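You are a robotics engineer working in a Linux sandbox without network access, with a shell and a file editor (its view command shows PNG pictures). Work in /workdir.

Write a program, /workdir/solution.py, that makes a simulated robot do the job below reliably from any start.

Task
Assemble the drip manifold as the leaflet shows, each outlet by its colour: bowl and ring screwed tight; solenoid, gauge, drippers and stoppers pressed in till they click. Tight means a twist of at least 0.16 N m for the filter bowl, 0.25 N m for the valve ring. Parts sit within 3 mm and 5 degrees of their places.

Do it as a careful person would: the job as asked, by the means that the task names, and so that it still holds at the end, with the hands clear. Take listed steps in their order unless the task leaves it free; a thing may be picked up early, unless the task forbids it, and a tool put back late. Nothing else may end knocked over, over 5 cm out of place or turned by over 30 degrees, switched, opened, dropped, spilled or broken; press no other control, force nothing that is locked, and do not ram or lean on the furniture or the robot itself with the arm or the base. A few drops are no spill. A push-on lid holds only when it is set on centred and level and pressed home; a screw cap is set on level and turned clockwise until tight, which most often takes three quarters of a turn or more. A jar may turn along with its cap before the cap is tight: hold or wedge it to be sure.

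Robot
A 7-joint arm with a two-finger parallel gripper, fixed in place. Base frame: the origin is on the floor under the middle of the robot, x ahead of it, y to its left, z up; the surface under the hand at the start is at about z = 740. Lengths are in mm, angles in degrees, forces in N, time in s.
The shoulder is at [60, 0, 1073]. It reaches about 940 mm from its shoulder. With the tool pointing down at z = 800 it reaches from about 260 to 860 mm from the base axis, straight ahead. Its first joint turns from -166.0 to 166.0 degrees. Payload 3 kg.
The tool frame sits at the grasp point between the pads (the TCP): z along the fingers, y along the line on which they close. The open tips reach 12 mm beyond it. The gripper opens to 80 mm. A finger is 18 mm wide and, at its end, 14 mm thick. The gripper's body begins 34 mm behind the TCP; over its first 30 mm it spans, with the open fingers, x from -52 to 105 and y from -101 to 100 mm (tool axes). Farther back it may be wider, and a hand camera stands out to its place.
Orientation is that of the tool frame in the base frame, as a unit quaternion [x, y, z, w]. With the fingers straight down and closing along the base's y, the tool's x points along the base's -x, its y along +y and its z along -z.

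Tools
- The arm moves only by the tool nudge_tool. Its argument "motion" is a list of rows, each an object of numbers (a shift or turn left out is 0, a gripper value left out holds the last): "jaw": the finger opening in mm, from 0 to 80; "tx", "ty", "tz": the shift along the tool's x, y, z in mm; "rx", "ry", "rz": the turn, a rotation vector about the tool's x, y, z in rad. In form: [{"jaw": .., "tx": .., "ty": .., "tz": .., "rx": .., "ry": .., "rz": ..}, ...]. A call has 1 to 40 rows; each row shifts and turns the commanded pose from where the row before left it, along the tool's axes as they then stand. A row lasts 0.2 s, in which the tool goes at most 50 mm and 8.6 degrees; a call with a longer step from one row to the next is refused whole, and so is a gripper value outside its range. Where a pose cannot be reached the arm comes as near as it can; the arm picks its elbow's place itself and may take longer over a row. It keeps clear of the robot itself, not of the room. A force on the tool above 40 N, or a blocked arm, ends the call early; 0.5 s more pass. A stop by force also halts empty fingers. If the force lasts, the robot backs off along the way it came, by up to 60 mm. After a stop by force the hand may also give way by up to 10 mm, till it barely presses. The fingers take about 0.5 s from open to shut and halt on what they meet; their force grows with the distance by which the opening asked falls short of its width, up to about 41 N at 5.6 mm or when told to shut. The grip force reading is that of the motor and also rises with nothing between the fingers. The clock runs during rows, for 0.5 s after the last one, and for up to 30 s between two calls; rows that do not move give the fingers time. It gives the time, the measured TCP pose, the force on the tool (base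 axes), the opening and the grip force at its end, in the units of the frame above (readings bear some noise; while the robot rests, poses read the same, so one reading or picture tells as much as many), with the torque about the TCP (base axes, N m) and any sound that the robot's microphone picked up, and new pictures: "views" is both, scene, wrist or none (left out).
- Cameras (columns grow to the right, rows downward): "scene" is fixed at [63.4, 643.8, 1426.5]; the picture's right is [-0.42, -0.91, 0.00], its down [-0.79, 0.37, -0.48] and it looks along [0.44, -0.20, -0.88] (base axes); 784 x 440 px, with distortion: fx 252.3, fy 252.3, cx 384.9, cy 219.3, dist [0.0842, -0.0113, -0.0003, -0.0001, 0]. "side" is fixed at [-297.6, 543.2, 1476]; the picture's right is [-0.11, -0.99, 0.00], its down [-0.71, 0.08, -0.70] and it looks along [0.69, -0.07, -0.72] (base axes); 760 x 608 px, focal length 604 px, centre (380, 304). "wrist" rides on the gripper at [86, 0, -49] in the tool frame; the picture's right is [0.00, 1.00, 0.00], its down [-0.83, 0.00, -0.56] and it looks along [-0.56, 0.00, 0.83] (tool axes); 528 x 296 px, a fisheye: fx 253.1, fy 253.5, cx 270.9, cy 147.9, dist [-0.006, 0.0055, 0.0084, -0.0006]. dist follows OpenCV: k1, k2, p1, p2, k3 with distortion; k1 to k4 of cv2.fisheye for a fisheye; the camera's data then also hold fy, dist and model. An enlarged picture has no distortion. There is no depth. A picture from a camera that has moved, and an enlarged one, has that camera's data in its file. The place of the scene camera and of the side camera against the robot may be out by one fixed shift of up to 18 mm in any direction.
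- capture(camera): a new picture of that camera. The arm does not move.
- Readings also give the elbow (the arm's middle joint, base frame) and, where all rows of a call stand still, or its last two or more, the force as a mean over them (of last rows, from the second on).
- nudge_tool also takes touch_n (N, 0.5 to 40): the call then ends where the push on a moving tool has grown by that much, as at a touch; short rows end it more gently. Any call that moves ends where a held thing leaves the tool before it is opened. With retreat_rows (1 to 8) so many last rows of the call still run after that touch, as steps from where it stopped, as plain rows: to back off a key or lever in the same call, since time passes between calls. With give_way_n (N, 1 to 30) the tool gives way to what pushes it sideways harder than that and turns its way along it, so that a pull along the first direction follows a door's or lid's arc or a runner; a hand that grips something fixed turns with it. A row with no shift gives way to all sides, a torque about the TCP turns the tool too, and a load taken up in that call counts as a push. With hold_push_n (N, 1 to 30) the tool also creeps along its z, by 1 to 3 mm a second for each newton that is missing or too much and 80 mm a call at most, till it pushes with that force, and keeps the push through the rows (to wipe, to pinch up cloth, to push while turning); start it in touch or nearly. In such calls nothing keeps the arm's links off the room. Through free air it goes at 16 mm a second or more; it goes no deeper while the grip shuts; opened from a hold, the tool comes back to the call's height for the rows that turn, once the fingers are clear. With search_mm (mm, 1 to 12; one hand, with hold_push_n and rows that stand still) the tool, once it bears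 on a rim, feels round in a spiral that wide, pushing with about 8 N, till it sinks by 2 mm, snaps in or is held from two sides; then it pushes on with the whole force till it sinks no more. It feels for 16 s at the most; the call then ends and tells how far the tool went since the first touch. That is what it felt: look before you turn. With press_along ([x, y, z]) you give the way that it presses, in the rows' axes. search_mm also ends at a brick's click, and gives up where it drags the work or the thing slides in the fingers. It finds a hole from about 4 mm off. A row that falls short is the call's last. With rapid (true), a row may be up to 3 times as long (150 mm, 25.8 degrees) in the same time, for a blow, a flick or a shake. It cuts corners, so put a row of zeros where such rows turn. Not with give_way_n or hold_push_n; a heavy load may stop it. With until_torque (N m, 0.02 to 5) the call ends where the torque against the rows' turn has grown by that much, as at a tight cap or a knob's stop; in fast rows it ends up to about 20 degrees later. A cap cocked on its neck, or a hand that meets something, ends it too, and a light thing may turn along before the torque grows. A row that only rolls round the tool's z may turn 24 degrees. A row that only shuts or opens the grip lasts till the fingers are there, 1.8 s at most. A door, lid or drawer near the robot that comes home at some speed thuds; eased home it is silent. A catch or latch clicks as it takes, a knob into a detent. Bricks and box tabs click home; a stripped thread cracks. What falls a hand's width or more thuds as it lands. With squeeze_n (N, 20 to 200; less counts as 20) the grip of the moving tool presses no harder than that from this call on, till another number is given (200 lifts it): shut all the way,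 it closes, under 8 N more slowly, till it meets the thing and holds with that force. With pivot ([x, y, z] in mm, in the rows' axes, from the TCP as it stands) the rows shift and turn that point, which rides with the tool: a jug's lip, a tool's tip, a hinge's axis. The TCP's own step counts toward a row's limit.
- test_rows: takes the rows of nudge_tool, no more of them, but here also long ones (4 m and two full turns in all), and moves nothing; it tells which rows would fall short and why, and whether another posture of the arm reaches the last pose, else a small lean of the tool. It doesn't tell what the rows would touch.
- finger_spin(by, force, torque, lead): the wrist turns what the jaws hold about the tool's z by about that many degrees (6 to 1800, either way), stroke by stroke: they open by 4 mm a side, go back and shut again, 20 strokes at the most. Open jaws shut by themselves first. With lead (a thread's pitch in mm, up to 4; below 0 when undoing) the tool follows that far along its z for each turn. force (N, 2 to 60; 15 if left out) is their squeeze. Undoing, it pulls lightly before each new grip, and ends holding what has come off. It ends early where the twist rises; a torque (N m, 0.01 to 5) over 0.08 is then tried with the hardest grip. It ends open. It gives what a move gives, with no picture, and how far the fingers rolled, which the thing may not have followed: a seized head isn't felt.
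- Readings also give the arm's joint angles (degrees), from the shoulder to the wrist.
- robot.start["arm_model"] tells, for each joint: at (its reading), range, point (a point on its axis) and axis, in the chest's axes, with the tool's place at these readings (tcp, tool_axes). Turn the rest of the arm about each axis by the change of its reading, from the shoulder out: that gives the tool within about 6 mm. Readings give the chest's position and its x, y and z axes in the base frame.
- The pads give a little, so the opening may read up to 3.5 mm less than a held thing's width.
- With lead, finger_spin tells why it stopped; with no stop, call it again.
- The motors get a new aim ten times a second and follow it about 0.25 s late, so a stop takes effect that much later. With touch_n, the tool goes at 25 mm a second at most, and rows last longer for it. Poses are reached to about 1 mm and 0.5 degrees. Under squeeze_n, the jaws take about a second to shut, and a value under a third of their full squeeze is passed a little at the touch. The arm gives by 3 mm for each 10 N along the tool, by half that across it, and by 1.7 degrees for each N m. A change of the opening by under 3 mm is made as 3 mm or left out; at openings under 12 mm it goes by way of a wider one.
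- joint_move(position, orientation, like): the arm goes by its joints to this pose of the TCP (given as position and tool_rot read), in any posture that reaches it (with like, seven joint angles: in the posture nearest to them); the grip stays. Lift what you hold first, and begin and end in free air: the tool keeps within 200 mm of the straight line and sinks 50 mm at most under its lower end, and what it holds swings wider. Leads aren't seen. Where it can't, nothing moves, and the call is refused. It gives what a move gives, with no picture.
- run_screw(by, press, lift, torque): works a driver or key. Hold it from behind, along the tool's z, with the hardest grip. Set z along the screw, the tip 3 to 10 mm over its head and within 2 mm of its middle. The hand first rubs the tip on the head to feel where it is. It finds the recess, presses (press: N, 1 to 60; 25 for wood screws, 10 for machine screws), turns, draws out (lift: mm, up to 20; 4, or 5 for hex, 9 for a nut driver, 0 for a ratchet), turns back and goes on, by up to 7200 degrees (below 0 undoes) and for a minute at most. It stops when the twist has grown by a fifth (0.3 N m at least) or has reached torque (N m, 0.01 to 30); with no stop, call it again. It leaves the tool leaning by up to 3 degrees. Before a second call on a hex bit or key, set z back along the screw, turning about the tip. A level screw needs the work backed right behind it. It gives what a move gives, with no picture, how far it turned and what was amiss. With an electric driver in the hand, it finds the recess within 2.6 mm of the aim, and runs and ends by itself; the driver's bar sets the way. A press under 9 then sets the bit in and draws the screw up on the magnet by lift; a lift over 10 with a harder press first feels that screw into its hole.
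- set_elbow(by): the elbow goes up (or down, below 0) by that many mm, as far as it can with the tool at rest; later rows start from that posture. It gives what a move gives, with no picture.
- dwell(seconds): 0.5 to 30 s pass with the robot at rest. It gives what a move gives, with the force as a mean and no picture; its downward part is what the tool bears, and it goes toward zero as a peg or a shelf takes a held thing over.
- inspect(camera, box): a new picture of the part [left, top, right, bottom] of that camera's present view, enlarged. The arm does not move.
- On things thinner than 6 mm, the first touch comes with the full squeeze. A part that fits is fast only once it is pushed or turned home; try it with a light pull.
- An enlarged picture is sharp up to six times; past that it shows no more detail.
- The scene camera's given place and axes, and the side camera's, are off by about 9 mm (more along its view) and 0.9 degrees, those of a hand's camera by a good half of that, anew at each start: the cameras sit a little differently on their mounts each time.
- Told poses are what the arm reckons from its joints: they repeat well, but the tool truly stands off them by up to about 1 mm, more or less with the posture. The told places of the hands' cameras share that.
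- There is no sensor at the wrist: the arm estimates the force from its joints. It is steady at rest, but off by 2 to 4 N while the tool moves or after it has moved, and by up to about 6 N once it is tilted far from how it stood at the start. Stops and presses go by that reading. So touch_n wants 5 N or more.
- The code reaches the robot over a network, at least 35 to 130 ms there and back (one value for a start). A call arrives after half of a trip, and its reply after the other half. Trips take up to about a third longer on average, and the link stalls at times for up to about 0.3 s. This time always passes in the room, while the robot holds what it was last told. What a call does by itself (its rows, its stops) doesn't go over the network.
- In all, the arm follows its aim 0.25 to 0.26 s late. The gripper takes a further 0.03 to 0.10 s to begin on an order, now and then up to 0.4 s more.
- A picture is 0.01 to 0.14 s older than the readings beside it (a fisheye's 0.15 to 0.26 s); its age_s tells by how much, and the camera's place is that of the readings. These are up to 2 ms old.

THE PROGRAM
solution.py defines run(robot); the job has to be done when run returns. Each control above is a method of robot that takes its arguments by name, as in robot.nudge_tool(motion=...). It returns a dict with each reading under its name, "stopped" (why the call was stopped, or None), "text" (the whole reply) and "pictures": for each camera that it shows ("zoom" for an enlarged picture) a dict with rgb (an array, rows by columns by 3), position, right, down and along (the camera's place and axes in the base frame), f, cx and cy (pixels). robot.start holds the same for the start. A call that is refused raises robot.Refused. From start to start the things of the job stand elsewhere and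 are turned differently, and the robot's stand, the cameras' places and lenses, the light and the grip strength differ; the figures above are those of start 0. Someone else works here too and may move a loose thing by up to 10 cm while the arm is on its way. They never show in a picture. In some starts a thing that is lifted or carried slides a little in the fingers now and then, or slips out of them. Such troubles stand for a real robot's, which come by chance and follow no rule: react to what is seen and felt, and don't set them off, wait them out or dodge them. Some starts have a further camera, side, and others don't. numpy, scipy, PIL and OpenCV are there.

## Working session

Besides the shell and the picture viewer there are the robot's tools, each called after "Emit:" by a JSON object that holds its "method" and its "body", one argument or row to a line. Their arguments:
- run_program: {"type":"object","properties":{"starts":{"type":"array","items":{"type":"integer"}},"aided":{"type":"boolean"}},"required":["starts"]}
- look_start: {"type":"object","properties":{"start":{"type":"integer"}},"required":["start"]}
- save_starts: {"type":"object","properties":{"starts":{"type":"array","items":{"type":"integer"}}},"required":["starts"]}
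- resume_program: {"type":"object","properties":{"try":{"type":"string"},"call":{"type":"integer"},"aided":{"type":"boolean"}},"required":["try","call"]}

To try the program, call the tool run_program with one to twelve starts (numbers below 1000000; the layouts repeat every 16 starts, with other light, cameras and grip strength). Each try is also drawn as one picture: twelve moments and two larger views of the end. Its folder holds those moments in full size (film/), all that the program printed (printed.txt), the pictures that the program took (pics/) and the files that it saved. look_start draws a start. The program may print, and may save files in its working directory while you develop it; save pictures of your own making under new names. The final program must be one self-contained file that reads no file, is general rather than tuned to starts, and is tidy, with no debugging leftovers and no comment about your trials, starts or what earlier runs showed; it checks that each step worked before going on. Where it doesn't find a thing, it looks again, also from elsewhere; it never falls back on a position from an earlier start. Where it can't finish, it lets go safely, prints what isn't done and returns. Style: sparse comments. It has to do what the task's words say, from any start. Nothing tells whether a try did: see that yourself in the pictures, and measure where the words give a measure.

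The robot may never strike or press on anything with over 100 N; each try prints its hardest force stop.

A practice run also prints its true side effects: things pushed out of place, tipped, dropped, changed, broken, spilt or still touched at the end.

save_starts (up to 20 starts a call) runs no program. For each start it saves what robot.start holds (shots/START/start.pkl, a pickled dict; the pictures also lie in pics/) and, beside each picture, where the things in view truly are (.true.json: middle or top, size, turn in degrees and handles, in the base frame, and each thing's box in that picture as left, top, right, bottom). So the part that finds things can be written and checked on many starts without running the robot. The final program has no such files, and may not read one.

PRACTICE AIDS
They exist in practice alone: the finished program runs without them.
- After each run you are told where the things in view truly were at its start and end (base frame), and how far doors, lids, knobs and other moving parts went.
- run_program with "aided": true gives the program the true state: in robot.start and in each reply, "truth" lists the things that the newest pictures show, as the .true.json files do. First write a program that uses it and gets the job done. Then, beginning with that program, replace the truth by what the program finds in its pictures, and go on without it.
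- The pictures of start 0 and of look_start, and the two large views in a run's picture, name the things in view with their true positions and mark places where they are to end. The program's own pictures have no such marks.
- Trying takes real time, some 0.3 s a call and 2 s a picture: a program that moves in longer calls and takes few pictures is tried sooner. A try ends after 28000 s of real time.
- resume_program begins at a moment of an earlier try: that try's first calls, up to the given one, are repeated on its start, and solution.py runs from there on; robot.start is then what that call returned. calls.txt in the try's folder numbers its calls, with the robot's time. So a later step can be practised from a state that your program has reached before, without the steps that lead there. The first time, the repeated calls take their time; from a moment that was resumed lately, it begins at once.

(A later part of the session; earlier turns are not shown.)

```bash
cd /workdir/dev && cat p3_arm.py p4a_manifold.py p4b_parts.py
```

```text
# ---------------------------------------------------------------- the robot's body

def prism(outline, y0, y1):
    return np.array([(x, y, z) for x, z in outline for y in (y0, y1)], float)


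HAND_BODY = [
    prism([(-19, -34), (19, -34), (32, -92), (32, -104), (-32, -104), (-32, -92)], -103, 103),
    prism([(94, -48), (109, -69), (88, -83), (74, -61)], -13, 13),
    prism([(80, -62), (86, -72), (30, -98), (27, -86)], -6, 6),
    prism([(-29, -44), (-52, -44), (-52, -88), (-29, -88)], -23, 23),
    np.vstack([circle(8) * 50 + [0, 0, -100], circle(8) * 54 + [0, 0, -295]]),
    prism([(-38, -105), (38, -105), (38, -145), (-38, -145)], -92, 92),
]


def fingers(opening):
    half = opening / 2
    pad = prism([(-9, -6), (9, -6), (9, 9.5), (6.5, 12), (-6.5, 12), (-9, 9.5)], half, half + 14.3)
    bend = [(9.5, -5.5), (14.3, -5.5), (25.5, -22), (25.5, -34), (10, -34), (10, -22)]
    crank = np.array([(x, half + y, z) for y, z in bend for x in (-10.5, 10.5)])
    return [piece * [1, side, 1] for piece in (pad, crank) for side in (1, -1)]


class Solid:
    """Convex pieces in the tool frame."""

    def __init__(self, pieces):
        self.corners = np.vstack(pieces)
        faces = [np.unique(ConvexHull(p).equations.round(5), axis=0) for p in pieces]
        self.faces = np.vstack(faces).astype(np.float32)
        self.first = np.cumsum([0] + [len(f) for f in faces[:-1]])

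    def gap(self, position, rot, points):
        if not len(points):
            return np.inf
        local = ((points - position) @ rot).astype(np.float32)
        outside = self.faces[:, :3] @ local.T + self.faces[:, 3:]
        return float(np.maximum.reduceat(outside, self.first, axis=0).min())

    def lowest(self, position, rot):
        return position[2] + float((self.corners @ rot[2]).min())


class Kinematics:
    def __init__(self, start):
        model = start["arm_model"]
        chest, axes = np.array(start["chest position"]), np.array(start["chest axes"])
        self.zero = np.radians(model["at"])
        self.low, self.high = np.radians(model["range"]).T
        self.points = np.array(model["point"]) @ axes + chest
        self.axes = unit(np.array(model["axis"]) @ axes)
        self.tcp = np.array(start["position"], float)
        self.tool = Rotation.from_quat(start["tool_rot"]).as_matrix()
        self.shoulder = self.points[1]
        self.skews = np.cross(np.eye(3), self.axes[:, None])

    def forward(self, q):
        rot, shift = np.tile(np.eye(3), (len(q), 1, 1)), np.zeros((len(q), 3))
        points, axes = [], []
        for i, skew in enumerate(self.skews):
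            points.append(rot @ self.points[i] + shift)
            axes.append(rot @ self.axes[i])
            a = (q[:, i] - self.zero[i])[:, None, None]
            rot = rot @ (np.eye(3) + np.sin(a) * skew + (1 - np.cos(a)) * (skew @ skew))
            shift = points[-1] - rot @ self.points[i]
        return rot @ self.tcp + shift, rot @ self.tool, np.stack(points, 1), np.stack(axes, 1)

    def solve(self, positions, rots, seeds, rounds=40):
        """Joint angles for a batch of poses, and which of the poses they reach."""
        q = np.array(seeds, float)
        spare = np.radians(3)
        for step in range(rounds + 1):
            at, rot, points, axes = self.forward(q)
            error = np.hstack([(positions - at) / 300, turn_vector(rots @ rot.transpose(0, 2, 1))])
            if step == rounds:
                return q, np.linalg.norm(error, axis=1) < 0.003
            jac = np.concatenate([np.cross(axes, at[:, None] - points) / 300, axes], 2)
            inverse = jac @ np.linalg.inv(jac.transpose(0, 2, 1) @ jac + 4e-4 * np.eye(6))
            ease = 0.25 * (np.exp((self.low - q) / 0.25) - np.exp((q - self.high) / 0.25))
            ease[:, 2] -= 0.1 * q[:, 2]
            ease *= step < rounds - 8
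            error -= np.einsum("nji,nj->ni", jac, ease)
            move = np.einsum("nji,ni->nj", inverse, error) + ease
            move *= 0.4 / np.maximum(np.abs(move).max(1, keepdims=True), 0.4)
            q = np.clip(q + move, self.low + spare, self.high - spare)

    def strain(self, q):
        """How awkward postures are: near joint limits, stretched out, or with the elbow swung."""
        room = np.degrees(np.minimum(q - self.low, self.high - q))
        d = np.degrees(q)
        return (np.exp(-(room - 3) / 9).sum(1) * 4 + np.exp(-(d[:, 3] - 27) / 10) * 3
                + (d[:, 2] / 60) ** 2 + (d[:, 4] / 120) ** 2)

    def postures(self, positions, rots):
        """The easiest posture for each pose and its strain, which is infinite out of reach."""
        starts = [(0, 0, 60, 0), (0, 0, 60, -150), (0, 0, 60, 90), (0, 70, 40, -60), (0, -70, 40, 0),
                  (25, -70, 40, -170), (-25, 70, 40, -170)]
        out = positions - self.shoulder
        seeds = np.array([[[np.degrees(np.arctan2(o[1], o[0])) - q3, 25, q3, 100, q5, q6, q7]
                           for o in out] for q3, q5, q6, q7 in starts]).reshape(-1, 7)
        count = len(starts)
        q, reached = self.solve(np.tile(positions, (count, 1)), np.tile(rots, (count, 1, 1)), np.radians(seeds))
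        strain = np.where(reached & (q[:, 3] > np.radians(27)), self.strain(q), np.inf).reshape(count, -1)
        best, each = strain.argmin(0), np.arange(len(positions))
        return q.reshape(count, -1, 7)[best, each], strain[best, each]


# ---------------------------------------------------------------- seeing the manifold

def warmth(image):
    return np.log((image[..., 0] + 4) / (image[..., 2] + 4))


def square(count, cell):
    steps = np.arange(-count, count + 1) * cell
    return np.dstack([*np.meshgrid(steps, steps), np.zeros((len(steps),) * 2)])


def spot_manifold(view):
    """A rough frame of the manifold from its grey shape on the brown board, and a score."""
    warm = warmth(blur(view.image, 0.7))
    wood = np.percentile(warm[warm > np.median(warm)], 40)
    grey = np.clip((wood - 0.15 - warm) / 0.2, 0, 1) * (view.image.mean(2) > 60)
    cell = 5.0
    places = view.on_level(view.centre, TABLE + 52)[0] + square(160, cell)
    plan = view.warp(grey * (1 - view.hidden), places)
    best = (-1, None)
    for yaw in range(0, 360, 3):
        u, v, _ = np.moveaxis(square(44, cell) @ Frame(0, 0, yaw).axes - [110, 0, 0], 2, 0)
        block = np.maximum(np.abs(u) - 80, np.abs(v) - 36)
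        pipe = np.minimum.reduce([np.maximum(np.abs(u + 180) - 100, np.abs(v) - 12),
                                  np.hypot(u - VALVE.top[0], v) - 30, np.hypot(u - FILTER.top[0], v) - 22])
        edge = np.minimum(block, pipe)
        regions = [(block < 0, 0.5), (pipe < 0, 0.5), ((edge > 6) & (edge < 30), -1)]
        kernel = sum(weight * region / region.sum() for region, weight in regions)
        score = cv2.filter2D(plan, -1, kernel.astype(np.float32), borderType=cv2.BORDER_CONSTANT)
        at = np.unravel_index(score.argmax(), score.shape)
        if score[at] > best[0]:
            best = (float(score[at]), Frame(*(places[at] + 110 * heading(yaw))[:2], yaw))
    return best[1], best[0]


def rim_response(view, light, frame, port, count, cell):
    """How much there is of a rim with a dark inside, at each shift of the port by up to `count` cells."""
    pad = int((port.radius + 3) / cell)
    places = frame.world(port.top - 0.5 * UP + square(count + pad, cell))
    seen = view.warp(1 - view.hidden, places) > 0.9
    seen = cv2.erode(seen.astype(np.uint8), np.ones((5, 5), np.uint8))
    slope = np.array(np.gradient(blur(view.warp(light, places), max(0.6, 0.45 / cell)))[::-1]) / cell
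    slope *= seen / (np.linalg.norm(slope, axis=0) + 0.06)
    offsets = square(pad, cell)
    ring = np.exp(-((np.linalg.norm(offsets, axis=2) - port.radius - 0.5) / max(0.7, cell)) ** 2)
    kernels = np.moveaxis(unit(offsets), 2, 0) * ring / ring.sum()
    return sum(cv2.filter2D(s, -1, k.astype(np.float32)) for s, k in zip(slope, kernels))[pad:-pad, pad:-pad]


def match_ports(view, frame, ports, reach, swing):
    """Shifts `frame` by up to `reach` and turns it by up to `swing` till its ports fall on rims; with a score."""
    light = np.log(view.image.mean(2) + 10)
    cell = 0.5 if reach < 25 else 1.0
    middle = np.mean([port.top for port in ports], 0)
    levers = np.array([port.top - middle for port in ports]) * [1, 1, 0]
    count = int(reach / cell)
    spare = int(np.abs(levers).max() * np.radians(swing) / cell) + 2
    responses = [rim_response(view, light, frame, port, count + spare, cell) for port in ports]
    best = (-np.inf, None)
    for yaw in sorted(np.linspace(-swing, swing, 2 * spare - 3), key=abs):
        moves = np.round((levers @ Frame(0, 0, yaw).axes.T - levers) / cell).astype(int) + spare
        score = sum(r[j:j + 2 * count + 1, i:i + 2 * count + 1] for r, (i, j, _) in zip(responses, moves))
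        j, i = np.unravel_index(score.argmax(), score.shape)
        if score[j, i] - 0.01 * abs(yaw) > best[0]:
            best = (score[j, i] - 0.01 * abs(yaw), [(i - count) * cell, (j - count) * cell, yaw])
    return frame.nudged(best[1], middle), best[0]


def match_outlets(view, frame, reach, swing):
    """The outlets' frame in a view whose camera may stand nearer or farther than it is told to."""
    for heights, limits in ((np.arange(-21, 22, 3.5), (reach, swing)), (np.arange(-2.4, 2.5, 1.2), (3, 1.5))):
        tries = [match_ports(view, frame.nudged([0, 0, 0, dz]), OUTLETS, *limits) for dz in heights]
        frame = max(tries, key=lambda found: found[1])[0]
    return fit_rims(view, frame, OUTLETS, [3, 3, 3, 30])


def rim_edges(view, frame, ports, reach):
    """Finds both edges of the ports' chamfers within `reach` mm: own points, pixels and directions."""
    rim = circle(32)
    local = np.vstack([port.top - lip * UP + (port.radius + 1 - lip) * rim for port in ports for lip in (0, 1)])
    outward = np.tile(rim, (2 * len(ports), 1))
    pixels = view.project(frame.world(local))
    normal = unit(view.project(frame.world(local + 0.1 * np.cross(UP, outward))) - pixels)[:, ::-1] * [1, -1]
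    normal *= np.sign(np.sum((view.project(frame.world(local + 0.1 * outward)) - pixels) * normal, 1))[:, None]
    span = max(1.5, reach * view.scale(frame.world(local.mean(0))))
    offsets = np.linspace(-span, span, int(4 * span) + 1)
    profiles = view.sample(blur(view.image.mean(2), 0.8), pixels[:, None] + offsets[:, None] * normal[:, None])
    offset, strength, inner = peak(np.gradient(profiles, offsets, axis=1), offsets)
    facing = (unit(view.eye - frame.world(local)) @ frame.axes * (UP - outward)).sum(1) > 0.15
    good = inner & facing & (strength > 0.022 * profiles.mean(1)) & view.shows(pixels, span)
    return local[good], (pixels + offset[:, None] * normal)[good], normal[good]


def rim_misfit(view, frame, edges):
    local, pixels, normal = edges
    return np.sum((view.project(frame.world(local)) - pixels) * normal, 1)


def fit_rims(view, frame, ports, spread):
    """Refines `frame`, which may be off by `spread` (x, y, yaw, z), and counts the rim points that bear it out."""
    middle = np.mean([port.top for port in ports], 0)
    scale = view.scale(frame.world(middle))
    x = np.zeros(4)
    for reach in (0.7, 0.45, 0.45):
        edges = rim_edges(view, frame.nudged(x, middle), ports, reach)
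        if len(edges[0]) < 10:
            return frame, 0
        fit = least_squares(lambda d: np.r_[rim_misfit(view, frame.nudged(d, middle), edges) / scale, 0.3 * d / spread],
                            x, loss="soft_l1", f_scale=0.1)
        x = fit.x
    return frame.nudged(x, middle), int(np.sum(np.abs(fit.fun[:-4]) < 0.15))


def fit_mount(views, frame):
    """Fits the hand camera's seat and the manifold's frame to several views of the outlets."""
    found = [(view, *match_outlets(view, frame, 25, 4)) for view in views]
    edges = [(view, rim_edges(view, own, OUTLETS, 0.45)) for view, own, support in found if support > 120]
    if len(edges) < 3:
        raise Trouble("the outlets can't be made out")

    def misfit(x):
        sags = x[10:].reshape(-1, 3)
        rims = [rim_misfit(view.remount(x[4:10]), frame.nudged(x[:4] + [a, b, 0, c]), seen) / view.scale(frame.world(UP))
                for (view, seen), (a, b, c) in zip(edges, sags)]
        return np.concatenate(rims + [0.3 * x[3:] / np.r_[0.6, 5, 5, 5, 0.6, 0.6, 0.6, [0.35] * sags.size]])

    x = least_squares(misfit, np.zeros(10 + 3 * len(edges))).x
    fit = least_squares(misfit, x, loss="soft_l1", f_scale=0.3)
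    if np.median(np.abs(fit.fun)) > 0.15:
        raise Trouble("the views of the outlets disagree")
    return frame.nudged(fit.x[:4]), fit.x[4:10]


# ---------------------------------------------------------------- seeing the parts

def paint(view, part, shape, corner=(0, 0), zoom=1.0):
    """The part's picture as band numbers counted from 1, with the colours of these numbers."""
    kind = part.kind
    pixels = (view.project(part.rings(kind.profile, 20)) - corner) * zoom
    heights = kind.profile[:, 1]
    eye = (view.eye - part.foot) @ part.axis
    canvas = np.zeros(shape, np.uint8)
    for i in sorted(np.flatnonzero(np.diff(heights) > 0), key=lambda i: -abs(heights[i:i + 2].mean() - eye)):
        fill(canvas, pixels[i:i + 2], int(i) + 1)
    colours = [None] + kind.colours
    for radius, height, colour in kind.marks:
        if eye > height:
            fill(canvas, (view.project(part.rings(np.array([[radius, height]]), 20)) - corner) * zoom, len(colours))
            colours.append(colour)
    return canvas, colours


class Patch:
    """A cut-out of a view's colour maps round a part of some kind, to compare with painted parts."""

    def __init__(self, view, kind, point, cells=56):
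        self.view = view
        radius = np.hypot(kind.radius, kind.height / 2) * 1.35 + 4
        middle = view.project(point)
        rim = view.project(point + radius * circle(8)[:, :2] @ np.array(across(unit(point - view.eye))))
        half = np.abs(rim - middle).max()
        self.corner, self.zoom, self.shape = middle - half, cells / (2 * half), (cells, cells)
        steps = (np.arange(cells) + 0.5) / self.zoom
        self.pixels = (self.corner + np.dstack(np.meshgrid(steps, steps))).astype(np.float32)
        self.seen = self.cut(1 - view.hidden) > 0.5
        self.maps = {name: self.cut(view.colours[name]) * self.seen for name in kind.palette | {"white", "hole"}}
        if kind is SPRING:
            self.maps["grey"] = cv2.morphologyEx(self.maps["grey"], cv2.MORPH_CLOSE, np.ones((5, 5)))
        self.own = np.maximum.reduce([self.maps[name] for name in kind.palette])

    def cut(self, image):
        return cv2.remap(image.astype(np.float32), self.pixels - 0.5, None, cv2.INTER_LINEAR)

    def paint(self, part):
        return paint(self.view, part, self.shape, self.corner, self.zoom)

    def visible(self, part):
        body = self.paint(part)[0] > 0
        return (body & self.seen).sum() / max(1, body.sum())

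    def setting(self, part):
        """The share of the part's surroundings that is bare bench."""
        body = (self.paint(part)[0] > 0).astype(np.uint8)
        halo = (cv2.dilate(body, np.ones((15, 15))) > cv2.dilate(body, np.ones((5, 5)))) & self.seen
        return 1 - self.cut(self.view.colours["matter"])[halo].sum() / (halo.sum() + 1)

    def agreement(self, part):
        """Overlap of the painted part with its colours, from 0 to 1."""
        canvas, colours = self.paint(part)
        body = canvas > 0
        hits, sizes = {}, {}
        for number in np.unique(canvas[body]):
            name = colours[number]
            if name in self.maps:
                band = (canvas == number) & self.seen
                hits[name] = hits.get(name, 0) + self.maps[name][band].sum()
                sizes[name] = sizes.get(name, 0) + band.sum()
        size = sum(sizes.values())
        if size < 12:
            return 0.0
        halo = cv2.dilate(body.astype(np.uint8), np.ones((11, 11), np.uint8)).astype(bool) & ~body
        weakest = min(hits[c] / sizes[c] for c in sizes if sizes[c] > 0.1 * size)
        hidden = 1 - (body & self.seen).sum() / body.sum()
        return float(sum(hits.values()) / (size + self.own[halo].sum()) * min(1, 0.4 + weakest) * (1 - 0.3 * hidden))


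def recognise(view, pixel, kind, floor=TABLE, rests=None):
    """The resting poses of `kind` that explain the spot at `pixel`, the likeliest first."""
    found = []
    for tilt in rests or kind.rests:
        level = Part.resting(kind, np.zeros(2), tilt, 0, floor).middle[2]
        middle = view.on_level(pixel, level)[0]
        patch = Patch(view, kind, middle)

        def scored(x):
            part = Part.resting(kind, x[:2], tilt, x[2], floor)
            part.score = patch.agreement(part) * (1 - 0.05 * kind.rests.index(tilt))
            return part

        def centred(yaw):
            at = middle
            for _ in range(1 if patch.seen.all() else 3):
                canvas, colours = patch.paint(Part.resting(kind, at, tilt, yaw, floor))
                shown = np.isin(canvas, [n for n, c in enumerate(colours) if c in patch.maps]) & patch.seen
                if shown.any():
                    at = at + middle - view.on_level(patch.pixels[shown].mean(0), level)[0]
            return np.r_[at[:2], yaw]

        standing = tilt in (0, 180)
        starts = [(x, scored(x)) for x in map(centred, [0] if standing else range(0, 360, 24))]
        moves = np.kron(np.diag([1, 1, 4])[:2 if standing else 3], [[1], [-1]])
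        for x, part in sorted(starts, key=lambda start: -start[1].score)[:3]:
            for step in (2.0, 2.0, 1.0, 1.0, 0.5):
                if part.score > 0.3:
                    for move in moves * step:
                        other = scored(x + move)
                        if other.score > part.score:
                            x, part = x + move, other
            if not any(angle_between(part.axis, other.axis) < 12 for other in found):
                found.append(part)
    return sorted(found, key=lambda part: -part.score)


def spots(view, kind):
    """Middles of the patches of colour that are about as large as `kind`."""
    mask = (np.maximum.reduce([view.colours[c] for c in kind.palette]) > 0.45) & (view.hidden == 0)
    gap = max(1, int(view.scale(view.on_level([view.width / 2, view.height / 2], TABLE)[0])))
    mask = cv2.morphologyEx(mask.astype(np.uint8), cv2.MORPH_CLOSE, np.ones((2 * gap + 1,) * 2, np.uint8))
    small, large = sorted([np.pi * kind.radius ** 2, 1.4 * kind.radius * kind.height])
    found = []
    for outline in cv2.findContours(mask, cv2.RETR_EXTERNAL, cv2.CHAIN_APPROX_NONE)[0]:
        m = cv2.moments(outline)
        if m["m00"] > 8:
            pixel = np.array([m["m10"], m["m01"]]) / m["m00"] + 0.5
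            area = (m["m00"] + len(outline) / 2) / view.scale(view.on_level(pixel, TABLE + 15)[0]) ** 2
            if 0.45 * small < area < 2.6 * large:
                found.append(pixel)
    return found


def contour(view, part):
    """Points on the part's visible outline, with outward directions and the colour inside."""
    kind = part.kind
    eye = view.eye - part.foot
    level = eye @ part.axis
    away = length(eye - level * part.axis)
    front = unit(eye - level * part.axis) if away > 1e-6 else across(part.axis)[0]
    plane = np.array([front, np.cross(part.axis, front)])
    closed = np.vstack([[0, 0], kind.profile, [0, kind.height]])
    normals = unit(np.diff(closed, axis=0)[:, ::-1] * [1, -1])
    colours = [None] + kind.colours[:-1] + [None]
    points, outs, inside, outer = [], [], [], []

    def add(r, h, radial, out, colour, on_outline=True):
        points.append(part.foot + np.reshape(h, (-1, 1)) * part.axis + np.reshape(r, (-1, 1)) * radial)
        outs.append(np.broadcast_to(out, points[-1].shape))
        inside.extend([colour] * len(points[-1]))
        outer.extend([on_outline] * len(points[-1]))

    def rim(r, h, radial, hint, colour, on_outline=True):
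        ray = part.foot + h * part.axis + r * radial - view.eye
        out = unit(np.cross(ray, np.cross(part.axis, radial)))
        out *= np.sign(np.sum(out * (hint[0] * radial + hint[1] * part.axis), 1))[:, None]
        add(r, h, radial, out, colour, on_outline)

    for i, (nr, nh) in enumerate(normals):
        (r0, h0), (r1, h1) = closed[i:i + 2]
        cosine = (r0 - nh * (level - h0) / nr) / max(away, 1e-6) if abs(nr) > 1e-6 else 2
        count = int((h1 - h0) / 1.0)
        if abs(cosine) < 1 and count:
            t = (np.arange(count) + 0.5) / count
            for side in (1, -1):
                radial = np.array([cosine, side * np.sqrt(1 - cosine ** 2)]) @ plane
                add(r0 + t * (r1 - r0), h0 + t * (h1 - h0), radial, nr * radial + nh * part.axis, colours[i])
        if i:
            around = circle(max(8, int(2 * np.pi * r0)))[:, :2]
            facing = [n[0] * (away * around[:, 0] - r0) + n[1] * (level - h0) for n in normals[i - 1:i + 1]]
            edge = around[facing[0] * facing[1] < 0]
            colour = colours[i] if h1 > h0 else colours[i - 1]
            rim(r0, h0, edge @ plane, normals[i - 1] + normals[i], colour)
    for r, h, colour in kind.marks:
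        if colour and level > h + 0.35 * away:
            around = circle(int(2 * np.pi * r))[:, :2]
            rim(r, h, around @ plane, (1, 0), colour, False)
    points, outs, inside, outer = np.vstack(points), np.vstack(outs), np.array(inside), np.array(outer)
    pixels = view.project(points)
    normal = unit(view.project(points + 0.05 * outs) - pixels)
    body = paint(view, part, view.hidden.shape)[0] > 0
    covered = view.sample(body.astype(np.float32), pixels + (1.5 + 0.35 * view.scale(part.middle)) * normal) > 0.3
    good = view.shows(pixels, 4) & ~(outer & covered)
    return points[good], pixels[good], normal[good], inside[good]


def edge_offsets(view, pixels, normal, inside, span, coarse):
    """How far the picture's edges lie outside the model's, in pixels, and which of them count."""
    offsets = np.arange(-span, span + 0.01, 1.0 if coarse else 0.5)
    if coarse:
        width = max(2, int(span / 2))
        longer = np.arange(-width, len(offsets) + width) - span
        steps = np.zeros((len(pixels), len(offsets)))
        kernel = np.r_[np.linspace(0.3, 1, width), 0, -np.linspace(1, 0.3, width)] / (0.65 * width)
        for name in set(inside) - {"steel"}:
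            own = inside == name
            profiles = view.sample(view.colours[name], pixels[own, None] + longer[:, None] * normal[own, None])
            steps[own] = np.lib.stride_tricks.sliding_window_view(profiles, len(kernel), axis=1) @ kernel
        offset, strength, inner = peak(steps, offsets)
        return offset, inner & (strength > 0.25)
    profiles = view.sample(np.sqrt(blur(view.image, 0.9) + 2), pixels[:, None] + offsets[:, None] * normal[:, None])
    change = np.gradient(profiles, axis=1)
    tint = change - profiles * (change.sum(2) / profiles.sum(2))[..., None]
    offset, strength, inner = peak(np.linalg.norm(change, axis=2) + 2 * np.linalg.norm(tint, axis=2), offsets)
    return offset, inner & (strength > 0.07)


def fit_part(view, part, basis, spread, pivot, reach=3.0):
    """Fits a pose to the edges. `spread` is how far it may be off: along, and in degrees round, `basis`.

    The result's score is the share of its outline that lies on an edge.
    """
    x = np.zeros(6)
    spread = np.array(spread, float) * np.repeat([1, np.pi / 180], 3)
    scale = view.scale(part.middle)
    fitted = part
    stages = [(reach, True), (reach, True), (max(1.2, reach / 2), True), (1.0, True), (0.6, False), (0.45, False)]
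    for span, coarse in stages:
        points, pixels, normal, inside = contour(view, fitted)
        if len(points) < 12:
            return Part(part.kind, part.foot, part.axis)
        offset, good = edge_offsets(view, pixels, normal, inside, max(2.0, span * scale), coarse)
        slope = np.stack([np.sum((view.project(points + 0.1 * b) - pixels) * normal, 1) / 0.1 for b in np.eye(3)], 1)
        jac = np.hstack([slope @ basis, np.cross(points - pivot - basis @ x[:3], slope) @ basis])[good] / scale
        misfit, step = offset[good] / scale, np.zeros(6)
        for soft in np.geomspace(span, span / 4, 6):
            weight = 1 / (1 + ((misfit - jac @ step) / soft) ** 2) / (1.0 if coarse else 0.3)
            step = np.linalg.solve(jac.T * weight @ jac + np.diag(spread ** -2), jac.T * weight @ misfit - x / spread ** 2)
        x += step
        fitted = part.moved(basis @ x[:3], turn(basis @ x[3:]), pivot)
    fitted.score = float(np.sum(np.abs(misfit - jac @ step) < 0.3) / len(points))
    return fitted


def measured(view, part):
    """A recognised part, fitted to its edges; its score weighs both its colours and its outline."""
    along = heading(bearing(part.axis))
    standing = abs(part.axis[2]) > 0.99
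    spread = [3, 3, 0.3, 0.7, 0.7, 0.1] if standing else [3, 3, 0.3, 0.1, 1.5, 8]
    fitted = fit_part(view, part, np.column_stack([along, np.cross(UP, along), UP]), spread, part.middle, 2.0)
    patch = Patch(view, part.kind, fitted.middle)
    rest = int(np.abs(np.array(part.kind.rests) - part.tilt).argmin())
    fitted.score = (0.55 * patch.agreement(fitted) + 0.45 * fitted.score - 0.03 * rest) * ramp(patch.setting(fitted), 0.3, 0.75)
    fitted.sight = view.sight(fitted.middle) * patch.visible(fitted) ** 3
    return fitted
```

```bash
cd /workdir/dev && cat p4c_bench.py p4d_track.py p5_arm.py p6_plan.py
```

```text
# ---------------------------------------------------------------- seeing the leaflet and the racks

SHEET_LEAN = np.radians(30)
PLAN_DOTS = np.array([(160.8, 46.3) + 0.367 * outlet.top[:2] for outlet in OUTLETS])


def sheet(places):
    """From the leaflet's own coordinates (along and up the sheet) to its frame under the lower edge."""
    u, v = np.moveaxis(np.asarray(places, float)[..., :2], -1, 0)
    return np.stack([u, v * np.sin(SHEET_LEAN), 4 + v * np.cos(SHEET_LEAN)], -1)


def spot_leaflet(view, front):
    """The leaflet's frame, looked for behind the frame `front`, and a score."""
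    warm = warmth(blur(view.image, 0.7))
    wood = np.percentile(warm[warm > np.median(warm)], 40)
    paper = ramp(wood - warm, 0.15, 0.3) * ramp(view.image.mean(2) / np.median(view.image), 0.45, 0.7)
    sides = [(side * 210, v, side, 0) for side in (-1, 1) for v in range(10, 200, 15)]
    border = np.array(sides + [(u, 0, 0, -1) for u in range(-200, 201, 16)])

    def scores(changes, gap):
        frames = [front.nudged(change) for change in changes]
        rims = sheet([border[:, :2] - gap * border[:, 2:], border[:, :2] + gap * border[:, 2:]])
        pixels = view.project([frame.world(rims) for frame in frames])
        inner, outer = np.moveaxis(view.sample(blur(paper, max(0.5, gap / 6)), pixels), 1, 0)
        return ((inner - outer) * view.shows(pixels).all(1)).mean(1)

    best = np.zeros(3)
    for spans, count, gap in (((300, 150, 24), (31, 19, 9), 22), ((24, 18, 6), (9, 9, 9), 8), ((6, 5, 1.5), (7, 7, 7), 3)):
        changes = best + list(itertools.product(*[np.linspace(-s, s, n) for s, n in zip(spans, count)]))
        found = scores(changes, gap)
        best = changes[found.argmax()]
    return front.nudged(best), float(found.max())


def read_plan(view, leaflet):
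    """The colour of each outlet in the leaflet's picture from above, or None if it can't be read."""
    image = blur(view.image, view.scale(leaflet.world(sheet(PLAN_DOTS[0]))) * 0.6) + 3
    shifts = square(12, 0.5).reshape(-1, 1, 1, 3)[..., :2]
    dots, around = (view.sample(image, view.project(leaflet.world(sheet(PLAN_DOTS[:, None] + shifts + r * circle(8)[:, :2]))))
                    for r in (1.7, 5.2))
    contrast = np.log(dots.mean(2) / np.median(around, 2))
    contrast = contrast[contrast.mean((1, 2)).argmin()]
    if contrast.mean(1).max() > -0.25:
        return None
    tint = contrast - contrast.mean(1, keepdims=True)
    colours = [("red", "green", "blue")[t.argmax()] if t.max() > 0.13 else "black" for t in tint]
    return colours if all(colours.count(colour) == 2 for colour in FITTINGS) else None


def spot_racks(view):
    """Points on top of the wooden racks, which are told by their rows of holes."""
    dark = ((view.colours["shade"] < 0.66) & (view.hidden == 0)).astype(np.uint8)
    _, _, stats, middles = cv2.connectedComponentsWithStats(dark)
    holes = []
    for area, hole in zip(stats[1:, cv2.CC_STAT_AREA], view.on_level(middles[1:] + 0.5, TABLE + 18) if len(stats) > 1 else []):
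        rim = view.project(hole + 12 * circle(12))
        if (view.sight(hole) > 0.25 and 18 < area / view.scale(hole) ** 2 < 170 and view.shows(rim, 2).all()
                and (view.sample(view.colours["wood"] * view.colours["shade"], rim) > 0.8).all()):
            holes.append(hole)
    tops = [np.zeros((0, 3))]
    for a, b in itertools.combinations(holes, 2):
        for pitch, rim in ((42, 23), (58, 31)):
            if abs(length(b - a) - pitch) < 2.5:
                tops.append(Frame(*a[:2], bearing(b - a)).world(grid((-rim, pitch + rim), (-rim, rim), 18, 9)))
    return np.vstack(tops)


# ---------------------------------------------------------------- seeing a part slide in the fingers

def edge_field(view):
    """Thin edges, each as the cosine and sine of twice its direction; zero elsewhere."""
    down, right = np.gradient(np.sqrt(blur(view.image, 1.1) + 2), axis=(0, 1))
    strength = np.sqrt((right ** 2 + down ** 2).sum(2))
    angle = np.arctan2(2 * (right * down).sum(2), (right ** 2 - down ** 2).sum(2))
    pixels = np.dstack(np.meshgrid(np.arange(view.width), np.arange(view.height))) + 0.5
    normal = np.dstack([np.cos(angle / 2), np.sin(angle / 2)])
    ridge = strength >= np.maximum(view.sample(strength, pixels + normal), view.sample(strength, pixels - normal))
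    weight = ridge * ramp(strength, 0.06, 0.16) * (cv2.dilate(view.hidden, np.ones((5, 5))) == 0)
    return (np.dstack([np.cos(angle), np.sin(angle)]) * weight[..., None]).astype(np.float32)


class Imprint:
    """The edges that a held part shows, as points of the part in the tool frame."""

    def __init__(self, view, pose, held):
        self.held = held
        part, field = pose.carry(held), edge_field(view)
        body = cv2.dilate(paint(view, part, view.hidden.shape)[0], np.ones((13, 13))) > 0
        lines, columns = np.nonzero(body & (np.linalg.norm(field, axis=2) > 0.5))
        chosen = np.random.default_rng(0).permutation(len(lines))[:500]
        lines, columns = lines[chosen], columns[chosen]
        depths = length(part.middle - view.eye) + np.arange(-45, 45, 0.3)
        points = view.eye + view.rays(np.column_stack([columns, lines]) + 0.5)[:, None] * depths[:, None]
        clearance = np.maximum(part.clearance(points), 0)
        near_enough = clearance.min(1) < 0.7
        self.points = (points[np.arange(len(points)), clearance.argmin(1)][near_enough] - pose.position) @ pose.rot
        self.directions = field[lines, columns][near_enough]

    def follow(self, view, pose):
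        """The part as it now sits in the hand, and how well the edges bear that out there and at its old place."""
        field, middle = edge_field(view), self.held.middle
        ray = unit((middle - (view.eye - pose.position) @ pose.rot) * [1, 0, 1])
        basis = np.array([np.cross([0, 1, 0], ray), ray])

        def best_of(changes, sigma, count):
            smooth = blur(field, sigma) * sigma * 2.5
            swung = np.einsum("nij,pj->npi", turn(np.radians(changes[:, 2:]) * [0, 1, 0]), self.points[:count] - middle)
            pixels = view.project(pose.position + (swung + middle + (changes[:, :2] @ basis)[:, None]) @ pose.rot.T)
            found = cv2.remap(smooth, pixels.astype(np.float32) - 0.5, None, cv2.INTER_LINEAR)
            scores = (found * self.directions[:count]).sum(2).mean(1) - np.abs(changes) @ [0.004, 0.008, 0.003]
            return changes[scores.argmax()], float(scores.max())

        def lattice(steps, counts):
            return np.array(list(itertools.product(*[np.arange(-n, n + 1) * step for step, n in zip(steps, counts)])))

        def refined(change):
            for shrink, sigma in ((2, 2.0), (4, 1.3), (8, 1.3)):
                change, score = best_of(change + lattice(np.array([0.5, 2, 2]) / shrink, (3, 3, 3)), sigma, 500)
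            return change, score

        if len(self.points) < 30:
            return self.held, 0.0, 0.0
        unmoved = best_of(lattice((0.06, 0.15, 0.3), (2, 2, 1)), 1.3, 500)[1]
        change, score = max(refined(np.zeros(3)), refined(best_of(lattice((0.5, 2, 2), (24, 5, 10)), 2.8, 200)[0]), key=lambda f: f[1])
        return self.held.moved(change[:2] @ basis, turn([0, np.radians(change[2]), 0]), middle), score, unmoved


# ---------------------------------------------------------------- moving the arm

@dataclass
class Pose:
    position: np.ndarray
    rot: np.ndarray
    cost: float = 0.0
    joints: np.ndarray = None

    def raised(self, height):
        return Pose(self.position + height * UP, self.rot, self.cost, self.joints)

    def carry(self, part):
        """From the tool frame to the base frame."""
        return part.moved(self.position, self.rot)

    def relative(self, part):
        return part.moved(-self.position, self.rot.T, self.position)


def row(shift=(0, 0, 0), spin=(0, 0, 0)):
    return dict(zip(("tx", "ty", "tz", "rx", "ry", "rz"), map(float, (*shift, *spin))))


class Arm:
    def __init__(self, robot):
        self.robot = robot
        self.kinematics = Kinematics(robot.start)
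        self.mount, self.gain = np.zeros(6), np.ones(3)
        self.held = None
        self.clicks = 0
        self.read(robot.start)
        self.lens = dict(robot.start["pictures"]["wrist"])
        camera = View(self.lens)
        self.eye, self.eye_axes = (camera.eye - self.position) @ self.rot, self.rot.T @ camera.axes

    def read(self, reply):
        self.reply = reply
        self.position = np.array(reply["position"], float)
        self.rot = Rotation.from_quat(reply["tool_rot"]).as_matrix()
        self.joints = np.radians(reply["joint angles"])
        self.force = np.array(reply.get("mean force", reply["contact_force"]), float)
        self.opening = reply["gripper_width"]
        self.clicks += bool(reply.get("heard")) and any(word in str(reply["heard"]) for word in ("snap", "click"))
        return reply["stopped"]

    @property
    def pose(self):
        return Pose(self.position, self.rot, joints=self.joints)

    def call(self, control, **arguments):
        try:
            return self.read(getattr(self.robot, control)(**arguments))
        except self.robot.Refused as refusal:
            raise Trouble(f"the robot refused a move: {refusal}") from None

    def nudge(self, rows, **options):
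        """Runs the rows and tells why they were stopped, if they were."""
        for first in range(0, len(rows), 40):
            stopped = self.call("nudge_tool", motion=rows[first:first + 40], **options)
            if stopped:
                return stopped
        return None

    def line(self, pose, step=40.0, rest=0, **options):
        shift, spin = pose.position - self.position, turn_vector(self.rot.T @ pose.rot)
        count = int(max(length(shift) / step, np.degrees(length(spin)) / 7.5)) + 1
        rows = [row(shift @ self.rot @ turn(spin * i / count) / count, spin / count) for i in range(count)]
        return self.nudge(rows + [row()] * rest, **options)

    def glide(self, pose, step=40.0, rest=0, **options):
        stopped = self.line(pose, step, rest, **options)
        if stopped or length(self.position - pose.position) > 8:
            raise Trouble(f"the hand didn't get there: {stopped}")

    def descend(self, pose):
        """Comes straight down in shrinking steps, each of which corrects the one before."""
        for height, step in ((18, 35), (6, 12), (0, 6)):
            if self.position[2] > pose.position[2] + height + 1:
                self.glide(pose.raised(height), step, touch_n=16)
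        for _ in range(2):
            if length(self.position - pose.position) > 0.6:
                self.glide(pose)

    def swing(self, pose):
        stopped = self.call("joint_move", position=pose.position.tolist(), like=np.degrees(pose.joints).tolist(),
                            orientation=Rotation.from_matrix(pose.rot).as_quat().tolist())
        if stopped or length(self.position - pose.position) > 8:
            raise Trouble(f"the arm didn't get there: {stopped}")

    def weigh(self, shift=np.zeros(3)):
        """Makes a small step and gives the force at rest after it."""
        stopped = self.nudge([row(shift @ self.rot), row(), row()])
        if stopped:
            raise Trouble(f"a small step was stopped: {stopped}")
        return self.force

    def jaws(self, opening, **options):
        self.nudge([{"jaw": float(np.clip(opening, 0, 80))}], **options)

    def camera(self, pose):
        """The hand camera as it would stand at that pose, with no fresh picture."""
        right, down, along = (pose.rot @ self.eye_axes).T
        place = {"position": pose.position + pose.rot @ self.eye, "right": right, "down": down, "along": along}
        return View(self.lens | place, self.mount)

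    def picture(self, point=None, size=None):
        """A view from the hand: all of it, or `size` mm round `point`."""
        if point is None:
            picture = self.robot.capture(camera="wrist")["pictures"]["wrist"]
        else:
            camera = self.camera(self.pose)
            limit = np.array([camera.width, camera.height])
            half = np.clip(size / 2 * camera.scale(point), 24, camera.height / 2 - 2)
            middle = np.clip(camera.project(point), half + 1, limit - half - 1)
            box = np.round([*(middle - half), *(middle + half)]).astype(int).tolist()
            picture = self.robot.inspect(camera="wrist", box=box)["pictures"]["zoom"]
        view = View(picture, self.mount, self.gain)
        view.hide(fingers(self.opening), self.pose)
        return view


# ---------------------------------------------------------------- the bench and where the hand fits

def stub(radius, height, foot, axis=UP):
    return Part(Kind("", [(radius, 0), (radius, height)], ()), np.array(foot, float), np.array(axis, float)).skin


MANIFOLD_SKIN = np.vstack([
    grid((-310, 90), (-55, 55), 15, 8), grid((-80, 80), (-36, 36), 55, 5), stub(15, 245, (-325, 0, 35), (1, 0, 0)),
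    stub(22, 40, FILTER.at(22)), stub(17, 8, FILTER.at(62)), stub(30.5, 30, VALVE.at(27)), stub(25, 11, VALVE.at(57)),
    stub(10, 15, GAUGE_PORT.at(47)), *[stub(8.5, 10, outlet.at(56)) for outlet in OUTLETS]])


MANIFOLD_HULLS = [grid((-82, 82), (-38, 38), z, 200) for z in (15, 67)], [
    grid((-327, -80), (-17, 17), z, 300) for z in (15, 64)], [
    circle(12) * 33 + VALVE.at(z) for z in (15, 70)], [circle(12) * 25 + FILTER.at(z) for z in (15, 72)]


class Bench:
    """What is known of the things on the bench."""

    def __init__(self):
        self.frame = self.leaflet = None
        self.racks = np.zeros((0, 3))
        self.loose = []
        self.fitted = []
        self.trodden = []
        self.blemishes = []

    def placed(self, part):
        """From the manifold's frame to the base frame."""
        return part.moved(self.frame.world(np.zeros(3)), self.frame.axes)

    def obstacles(self, without=None):
        parts = [part for part in self.loose if part is not without] + [self.placed(part) for part in self.fitted]
        stand = np.vstack([sheet(grid((-215, 215), (-5, 302), 0, 14)), grid((-215, 215), (0, 195), 6, 20),
                           grid((-800, 800), (0, 400), 0, 30)[:, [0, 2, 1]] + [0, 230, 0]])
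        return np.vstack([self.frame.world(MANIFOLD_SKIN), self.leaflet.world(stand), self.racks]
                         + [part.skin for part in parts])

    def is_open(self, port):
        return all(length((part.foot - port.top)[:2]) > 1 for part in self.fitted)

    def note_racks(self, view):
        """Adds the racks that a view shows; points on which it shows bare bench are kept all the same."""
        tops = spot_racks(view)
        if len(self.racks) and len(tops):
            tops = tops[cKDTree(self.racks).query(tops)[0] > 7]
        self.racks = np.vstack([self.racks, tops])

    def floor_plan(self):
        """Places that lie between things that were seen on the bench, and so are on it too."""
        known = np.vstack([self.frame.world(MANIFOLD_SKIN[::20]), self.racks, *self.trodden])[:, :2]
        places = self.frame.world(grid((-900, 700), (-400, 400), 0, 30))
        return places[Delaunay(known).find_simplex(places[:, :2]) >= 0]

    def mask(self, view):
        """Hides the manifold and the leaflet in the view, but not the known parts in front of the leaflet."""
        paper = np.zeros_like(view.hidden)
        for u, v in itertools.product(range(-220, 200, 110), range(-6, 300, 104)):
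            tile = grid((u, u + 110), (v, v + 104), 0, 60)
            for corners in (self.leaflet.world(sheet(tile)), self.leaflet.world(tile * [1, 0.66, 0])):
                if ((corners - view.eye) @ view.axes[:, 2]).min() > 0:
                    fill(paper, view.project(corners), 1)
        for part in self.loose:
            if part.score > 0.65:
                fill(paper, view.project(part.rings(part.kind.profile + [2, 0], 12)), 0)
        view.hidden |= paper
        for hull in MANIFOLD_HULLS:
            fill(view.hidden, view.project(self.frame.world(np.vstack(hull))), 1)
        for part in self.fitted:
            view.cover(self.placed(part), 2)
        return view

    def in_range(self, point):
        return length(self.frame.local(point) - [-120, 0, 0]) < 700

    def floor(self, point):
        """The height of what lies under a point: the bench, the manifold's board or a rack."""
        x, y, _ = self.frame.local(point)
        if -310 < x < 90 and abs(y) < 55:
            return self.frame.z + 15
        return self.frame.z + 18 * (np.sum(np.linalg.norm((self.racks - point)[:, :2], axis=1) < 9) > 2)

    def doubts(self, view):
        """Places at which the view differs from what is known, or shows it much better."""
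        matter = ((view.colours["matter"] > 0.45) & (view.hidden == 0)).astype(np.uint8)
        places = []
        for part in self.loose:
            sight = view.sight(part.middle)
            if sight > 0.2 and view.shows(view.project(part.middle)):
                patch = Patch(view, part.kind, part.middle)
                if patch.visible(part) > 0.85 and (patch.agreement(part) < 0.35 or sight > 2 * part.sight):
                    places.append(part.middle)
            fill(matter, view.project(part.rings(part.kind.profile + [3, 0], 12)), 0)
        matter = cv2.morphologyEx(matter, cv2.MORPH_CLOSE, np.ones((3, 3), np.uint8))
        count, labels = cv2.connectedComponents(cv2.morphologyEx(matter, cv2.MORPH_OPEN, np.ones((3, 3), np.uint8)))
        for label in range(1, count):
            blob = (labels == label).astype(np.uint8)
            place = view.on_level(np.argwhere(blob).mean(0)[::-1] + 0.5, TABLE + 12)[0]
            around = (cv2.dilate(blob, np.ones((13, 13))) > cv2.dilate(blob, np.ones((7, 7)))) & (view.hidden == 0)
            if (view.sight(place) > 0.2 and self.in_range(place) and 130 < blob.sum() / view.scale(place) ** 2 < 5000
                    and view.colours["wood"][around].sum() > 0.4 * around.sum()
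                    and all(length((place - other)[:2]) > 10 for other in self.blemishes)):
                places.append(place)
        return places

    def learn(self, view, place):
        """Notes and returns the part that an enlarged view shows at that place, if it shows one."""
        found = []
        for kind in KINDS:
            for pixel in spots(view, kind):
                if length(pixel - view.project(place)) < 36 * view.scale(place):
                    found += recognise(view, pixel, kind, self.floor(place))[:2]
        found = [part for part in sorted(found, key=lambda part: -part.score)[:6] if part.score > 0.35]
        found = [measured(view, part) for part in found + [part for part in self.loose if length(part.middle - place) < 5]]
        say('    learn', self.frame.local(place)[:2].round(), [(p.kind.name, round(p.tilt), round(p.score, 2)) for p in found], view.number)  # DBG
        best = max((part for part in found if part.score > 0.5), key=lambda part: part.score, default=None)
        taken = [(place, 12)] + [(best.middle, best.kind.radius + 4) for _ in range(best is not None)]
        self.loose = [part for part in self.loose if all(length((part.middle - at)[:2]) > reach for at, reach in taken)]
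        if best:
            self.loose.append(best)
        elif view.shows(view.project(place + 30 * circle(12))).all():
            self.blemishes.append(place)
        if best and best.score > 0.65:
            self.trodden.append(best.middle)
        return best


def hand(opening, held=None):
    load = [] if held is None else [held.rings(held.kind.profile, 10).reshape(-1, 3)]
    return Solid(HAND_BODY + fingers(opening) + load)


def near(points, position, reach=340):
    return points[np.linalg.norm(points - position, axis=1) < reach]


class Planner:
    def __init__(self, arm, bench):
        self.arm, self.bench, self.kinematics = arm, bench, arm.kinematics

    def workable(self, poses, solid, points, margin, rise=0.0):
        """Those of the poses that the arm reaches with the hand clear, also `rise` higher; easiest first."""
        clear = []
        for pose in poses:
            if solid.lowest(pose.position, pose.rot) > self.bench.frame.z + min(margin, 0.7):
                around = near(points, pose.position)
                gap = solid.gap(pose.position, pose.rot, around)
                if gap > margin and all(solid.gap(pose.position + h * UP, pose.rot, around) > margin
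                                        for h in np.arange(15, min(rise, 50), 15)):
                    clear.append(Pose(pose.position, pose.rot, pose.cost + 3 * np.exp((margin - gap) / 4)))
        if not clear:
            return []
        positions, rots = np.array([p.position for p in clear]), np.array([p.rot for p in clear])
        joints, strain = self.kinematics.postures(positions, rots)
        higher, reached = self.kinematics.solve(positions + rise * UP, rots, joints, 12)
        for pose, q, cost in zip(clear, higher, np.where(reached, strain, np.inf)):
            pose.joints, pose.cost = q, pose.cost + cost + 0.1 * np.abs(q - self.arm.joints).max()
        return sorted((pose for pose in clear if np.isfinite(pose.cost)), key=lambda pose: pose.cost)

    def outlooks(self, point, distances, pitches=(30, 15, 0, -15), yaws=range(0, 360, 30)):
        """Poses from which the hand camera looks at `point`, steeply and from near if it can."""
        gaze = self.arm.eye_axes[:, 2]
        poses = [Pose(point - rot @ (self.arm.eye + distance * gaze), rot, 0.6 * i + 0.5 * k)
                 for i, pitch in enumerate(pitches) for rot in (attitude(yaw, pitch) for yaw in yaws)
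                 for k, distance in enumerate(distances)]
        return self.workable(poses, hand(80, self.arm.held), self.bench.obstacles(), 25)

    def lifted(self, pose, height):
        joints, reached = self.kinematics.solve((pose.position + height * UP)[None], pose.rot[None], pose.joints[None], 16)
        return Pose(pose.position + height * UP, pose.rot, joints=joints[0]) if reached[0] else None

    def legs(self, start, end, solid, points):
        """The stops of a move by the joints, or None where that would come too near to something."""
        share = np.linspace(0, 1, int(np.abs(end.joints - start.joints).max() / 0.06) + 6)[:, None]
        joints = start.joints + share * (end.joints - start.joints)
        positions, rots = self.kinematics.forward(joints)[:2]
        gaps = [min(solid.gap(p, r, near(points, p)), solid.lowest(p, r) - TABLE) for p, r in zip(positions, rots)]
        if min(gaps) < min(25, gaps[0] - 3, gaps[-1] - 3):
            return None
        astray = np.linalg.norm(positions - start.position - share * (end.position - start.position), axis=1).max()
        if astray < 120 and positions[:, 2].min() > min(start.position[2], end.position[2]) - 30:
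            return [end]
        return [Pose(positions[i], rots[i], joints=joints[i]) for i in (len(share) // 3, 2 * len(share) // 3)] + [end]

    def travel(self, goal):
        """Takes the hand to `goal`, no higher over the things on the way than it has to."""
        solid = hand(self.arm.opening, self.arm.held)
        points = self.bench.obstacles()[::2]
        heights = (0, 35, 70, 120, 180, 260)
        starts = {h: self.lifted(self.arm.pose, h) for h in heights}
        ends = {h: self.lifted(goal, h) for h in heights}
        for up, down in sorted(itertools.product(heights, heights), key=lambda h: sum(h) + 0.5 * max(h)):
            stops = starts[up] and ends[down] and self.legs(starts[up], ends[down], solid, points)
            if stops:
                if up:
                    self.arm.glide(starts[up])
                for stop in stops:
                    self.arm.swing(stop)
                if down:
                    self.arm.glide(goal, rest=1)
                else:
                    self.arm.nudge([row()])
                return
        raise Trouble("no clear way was found")
```

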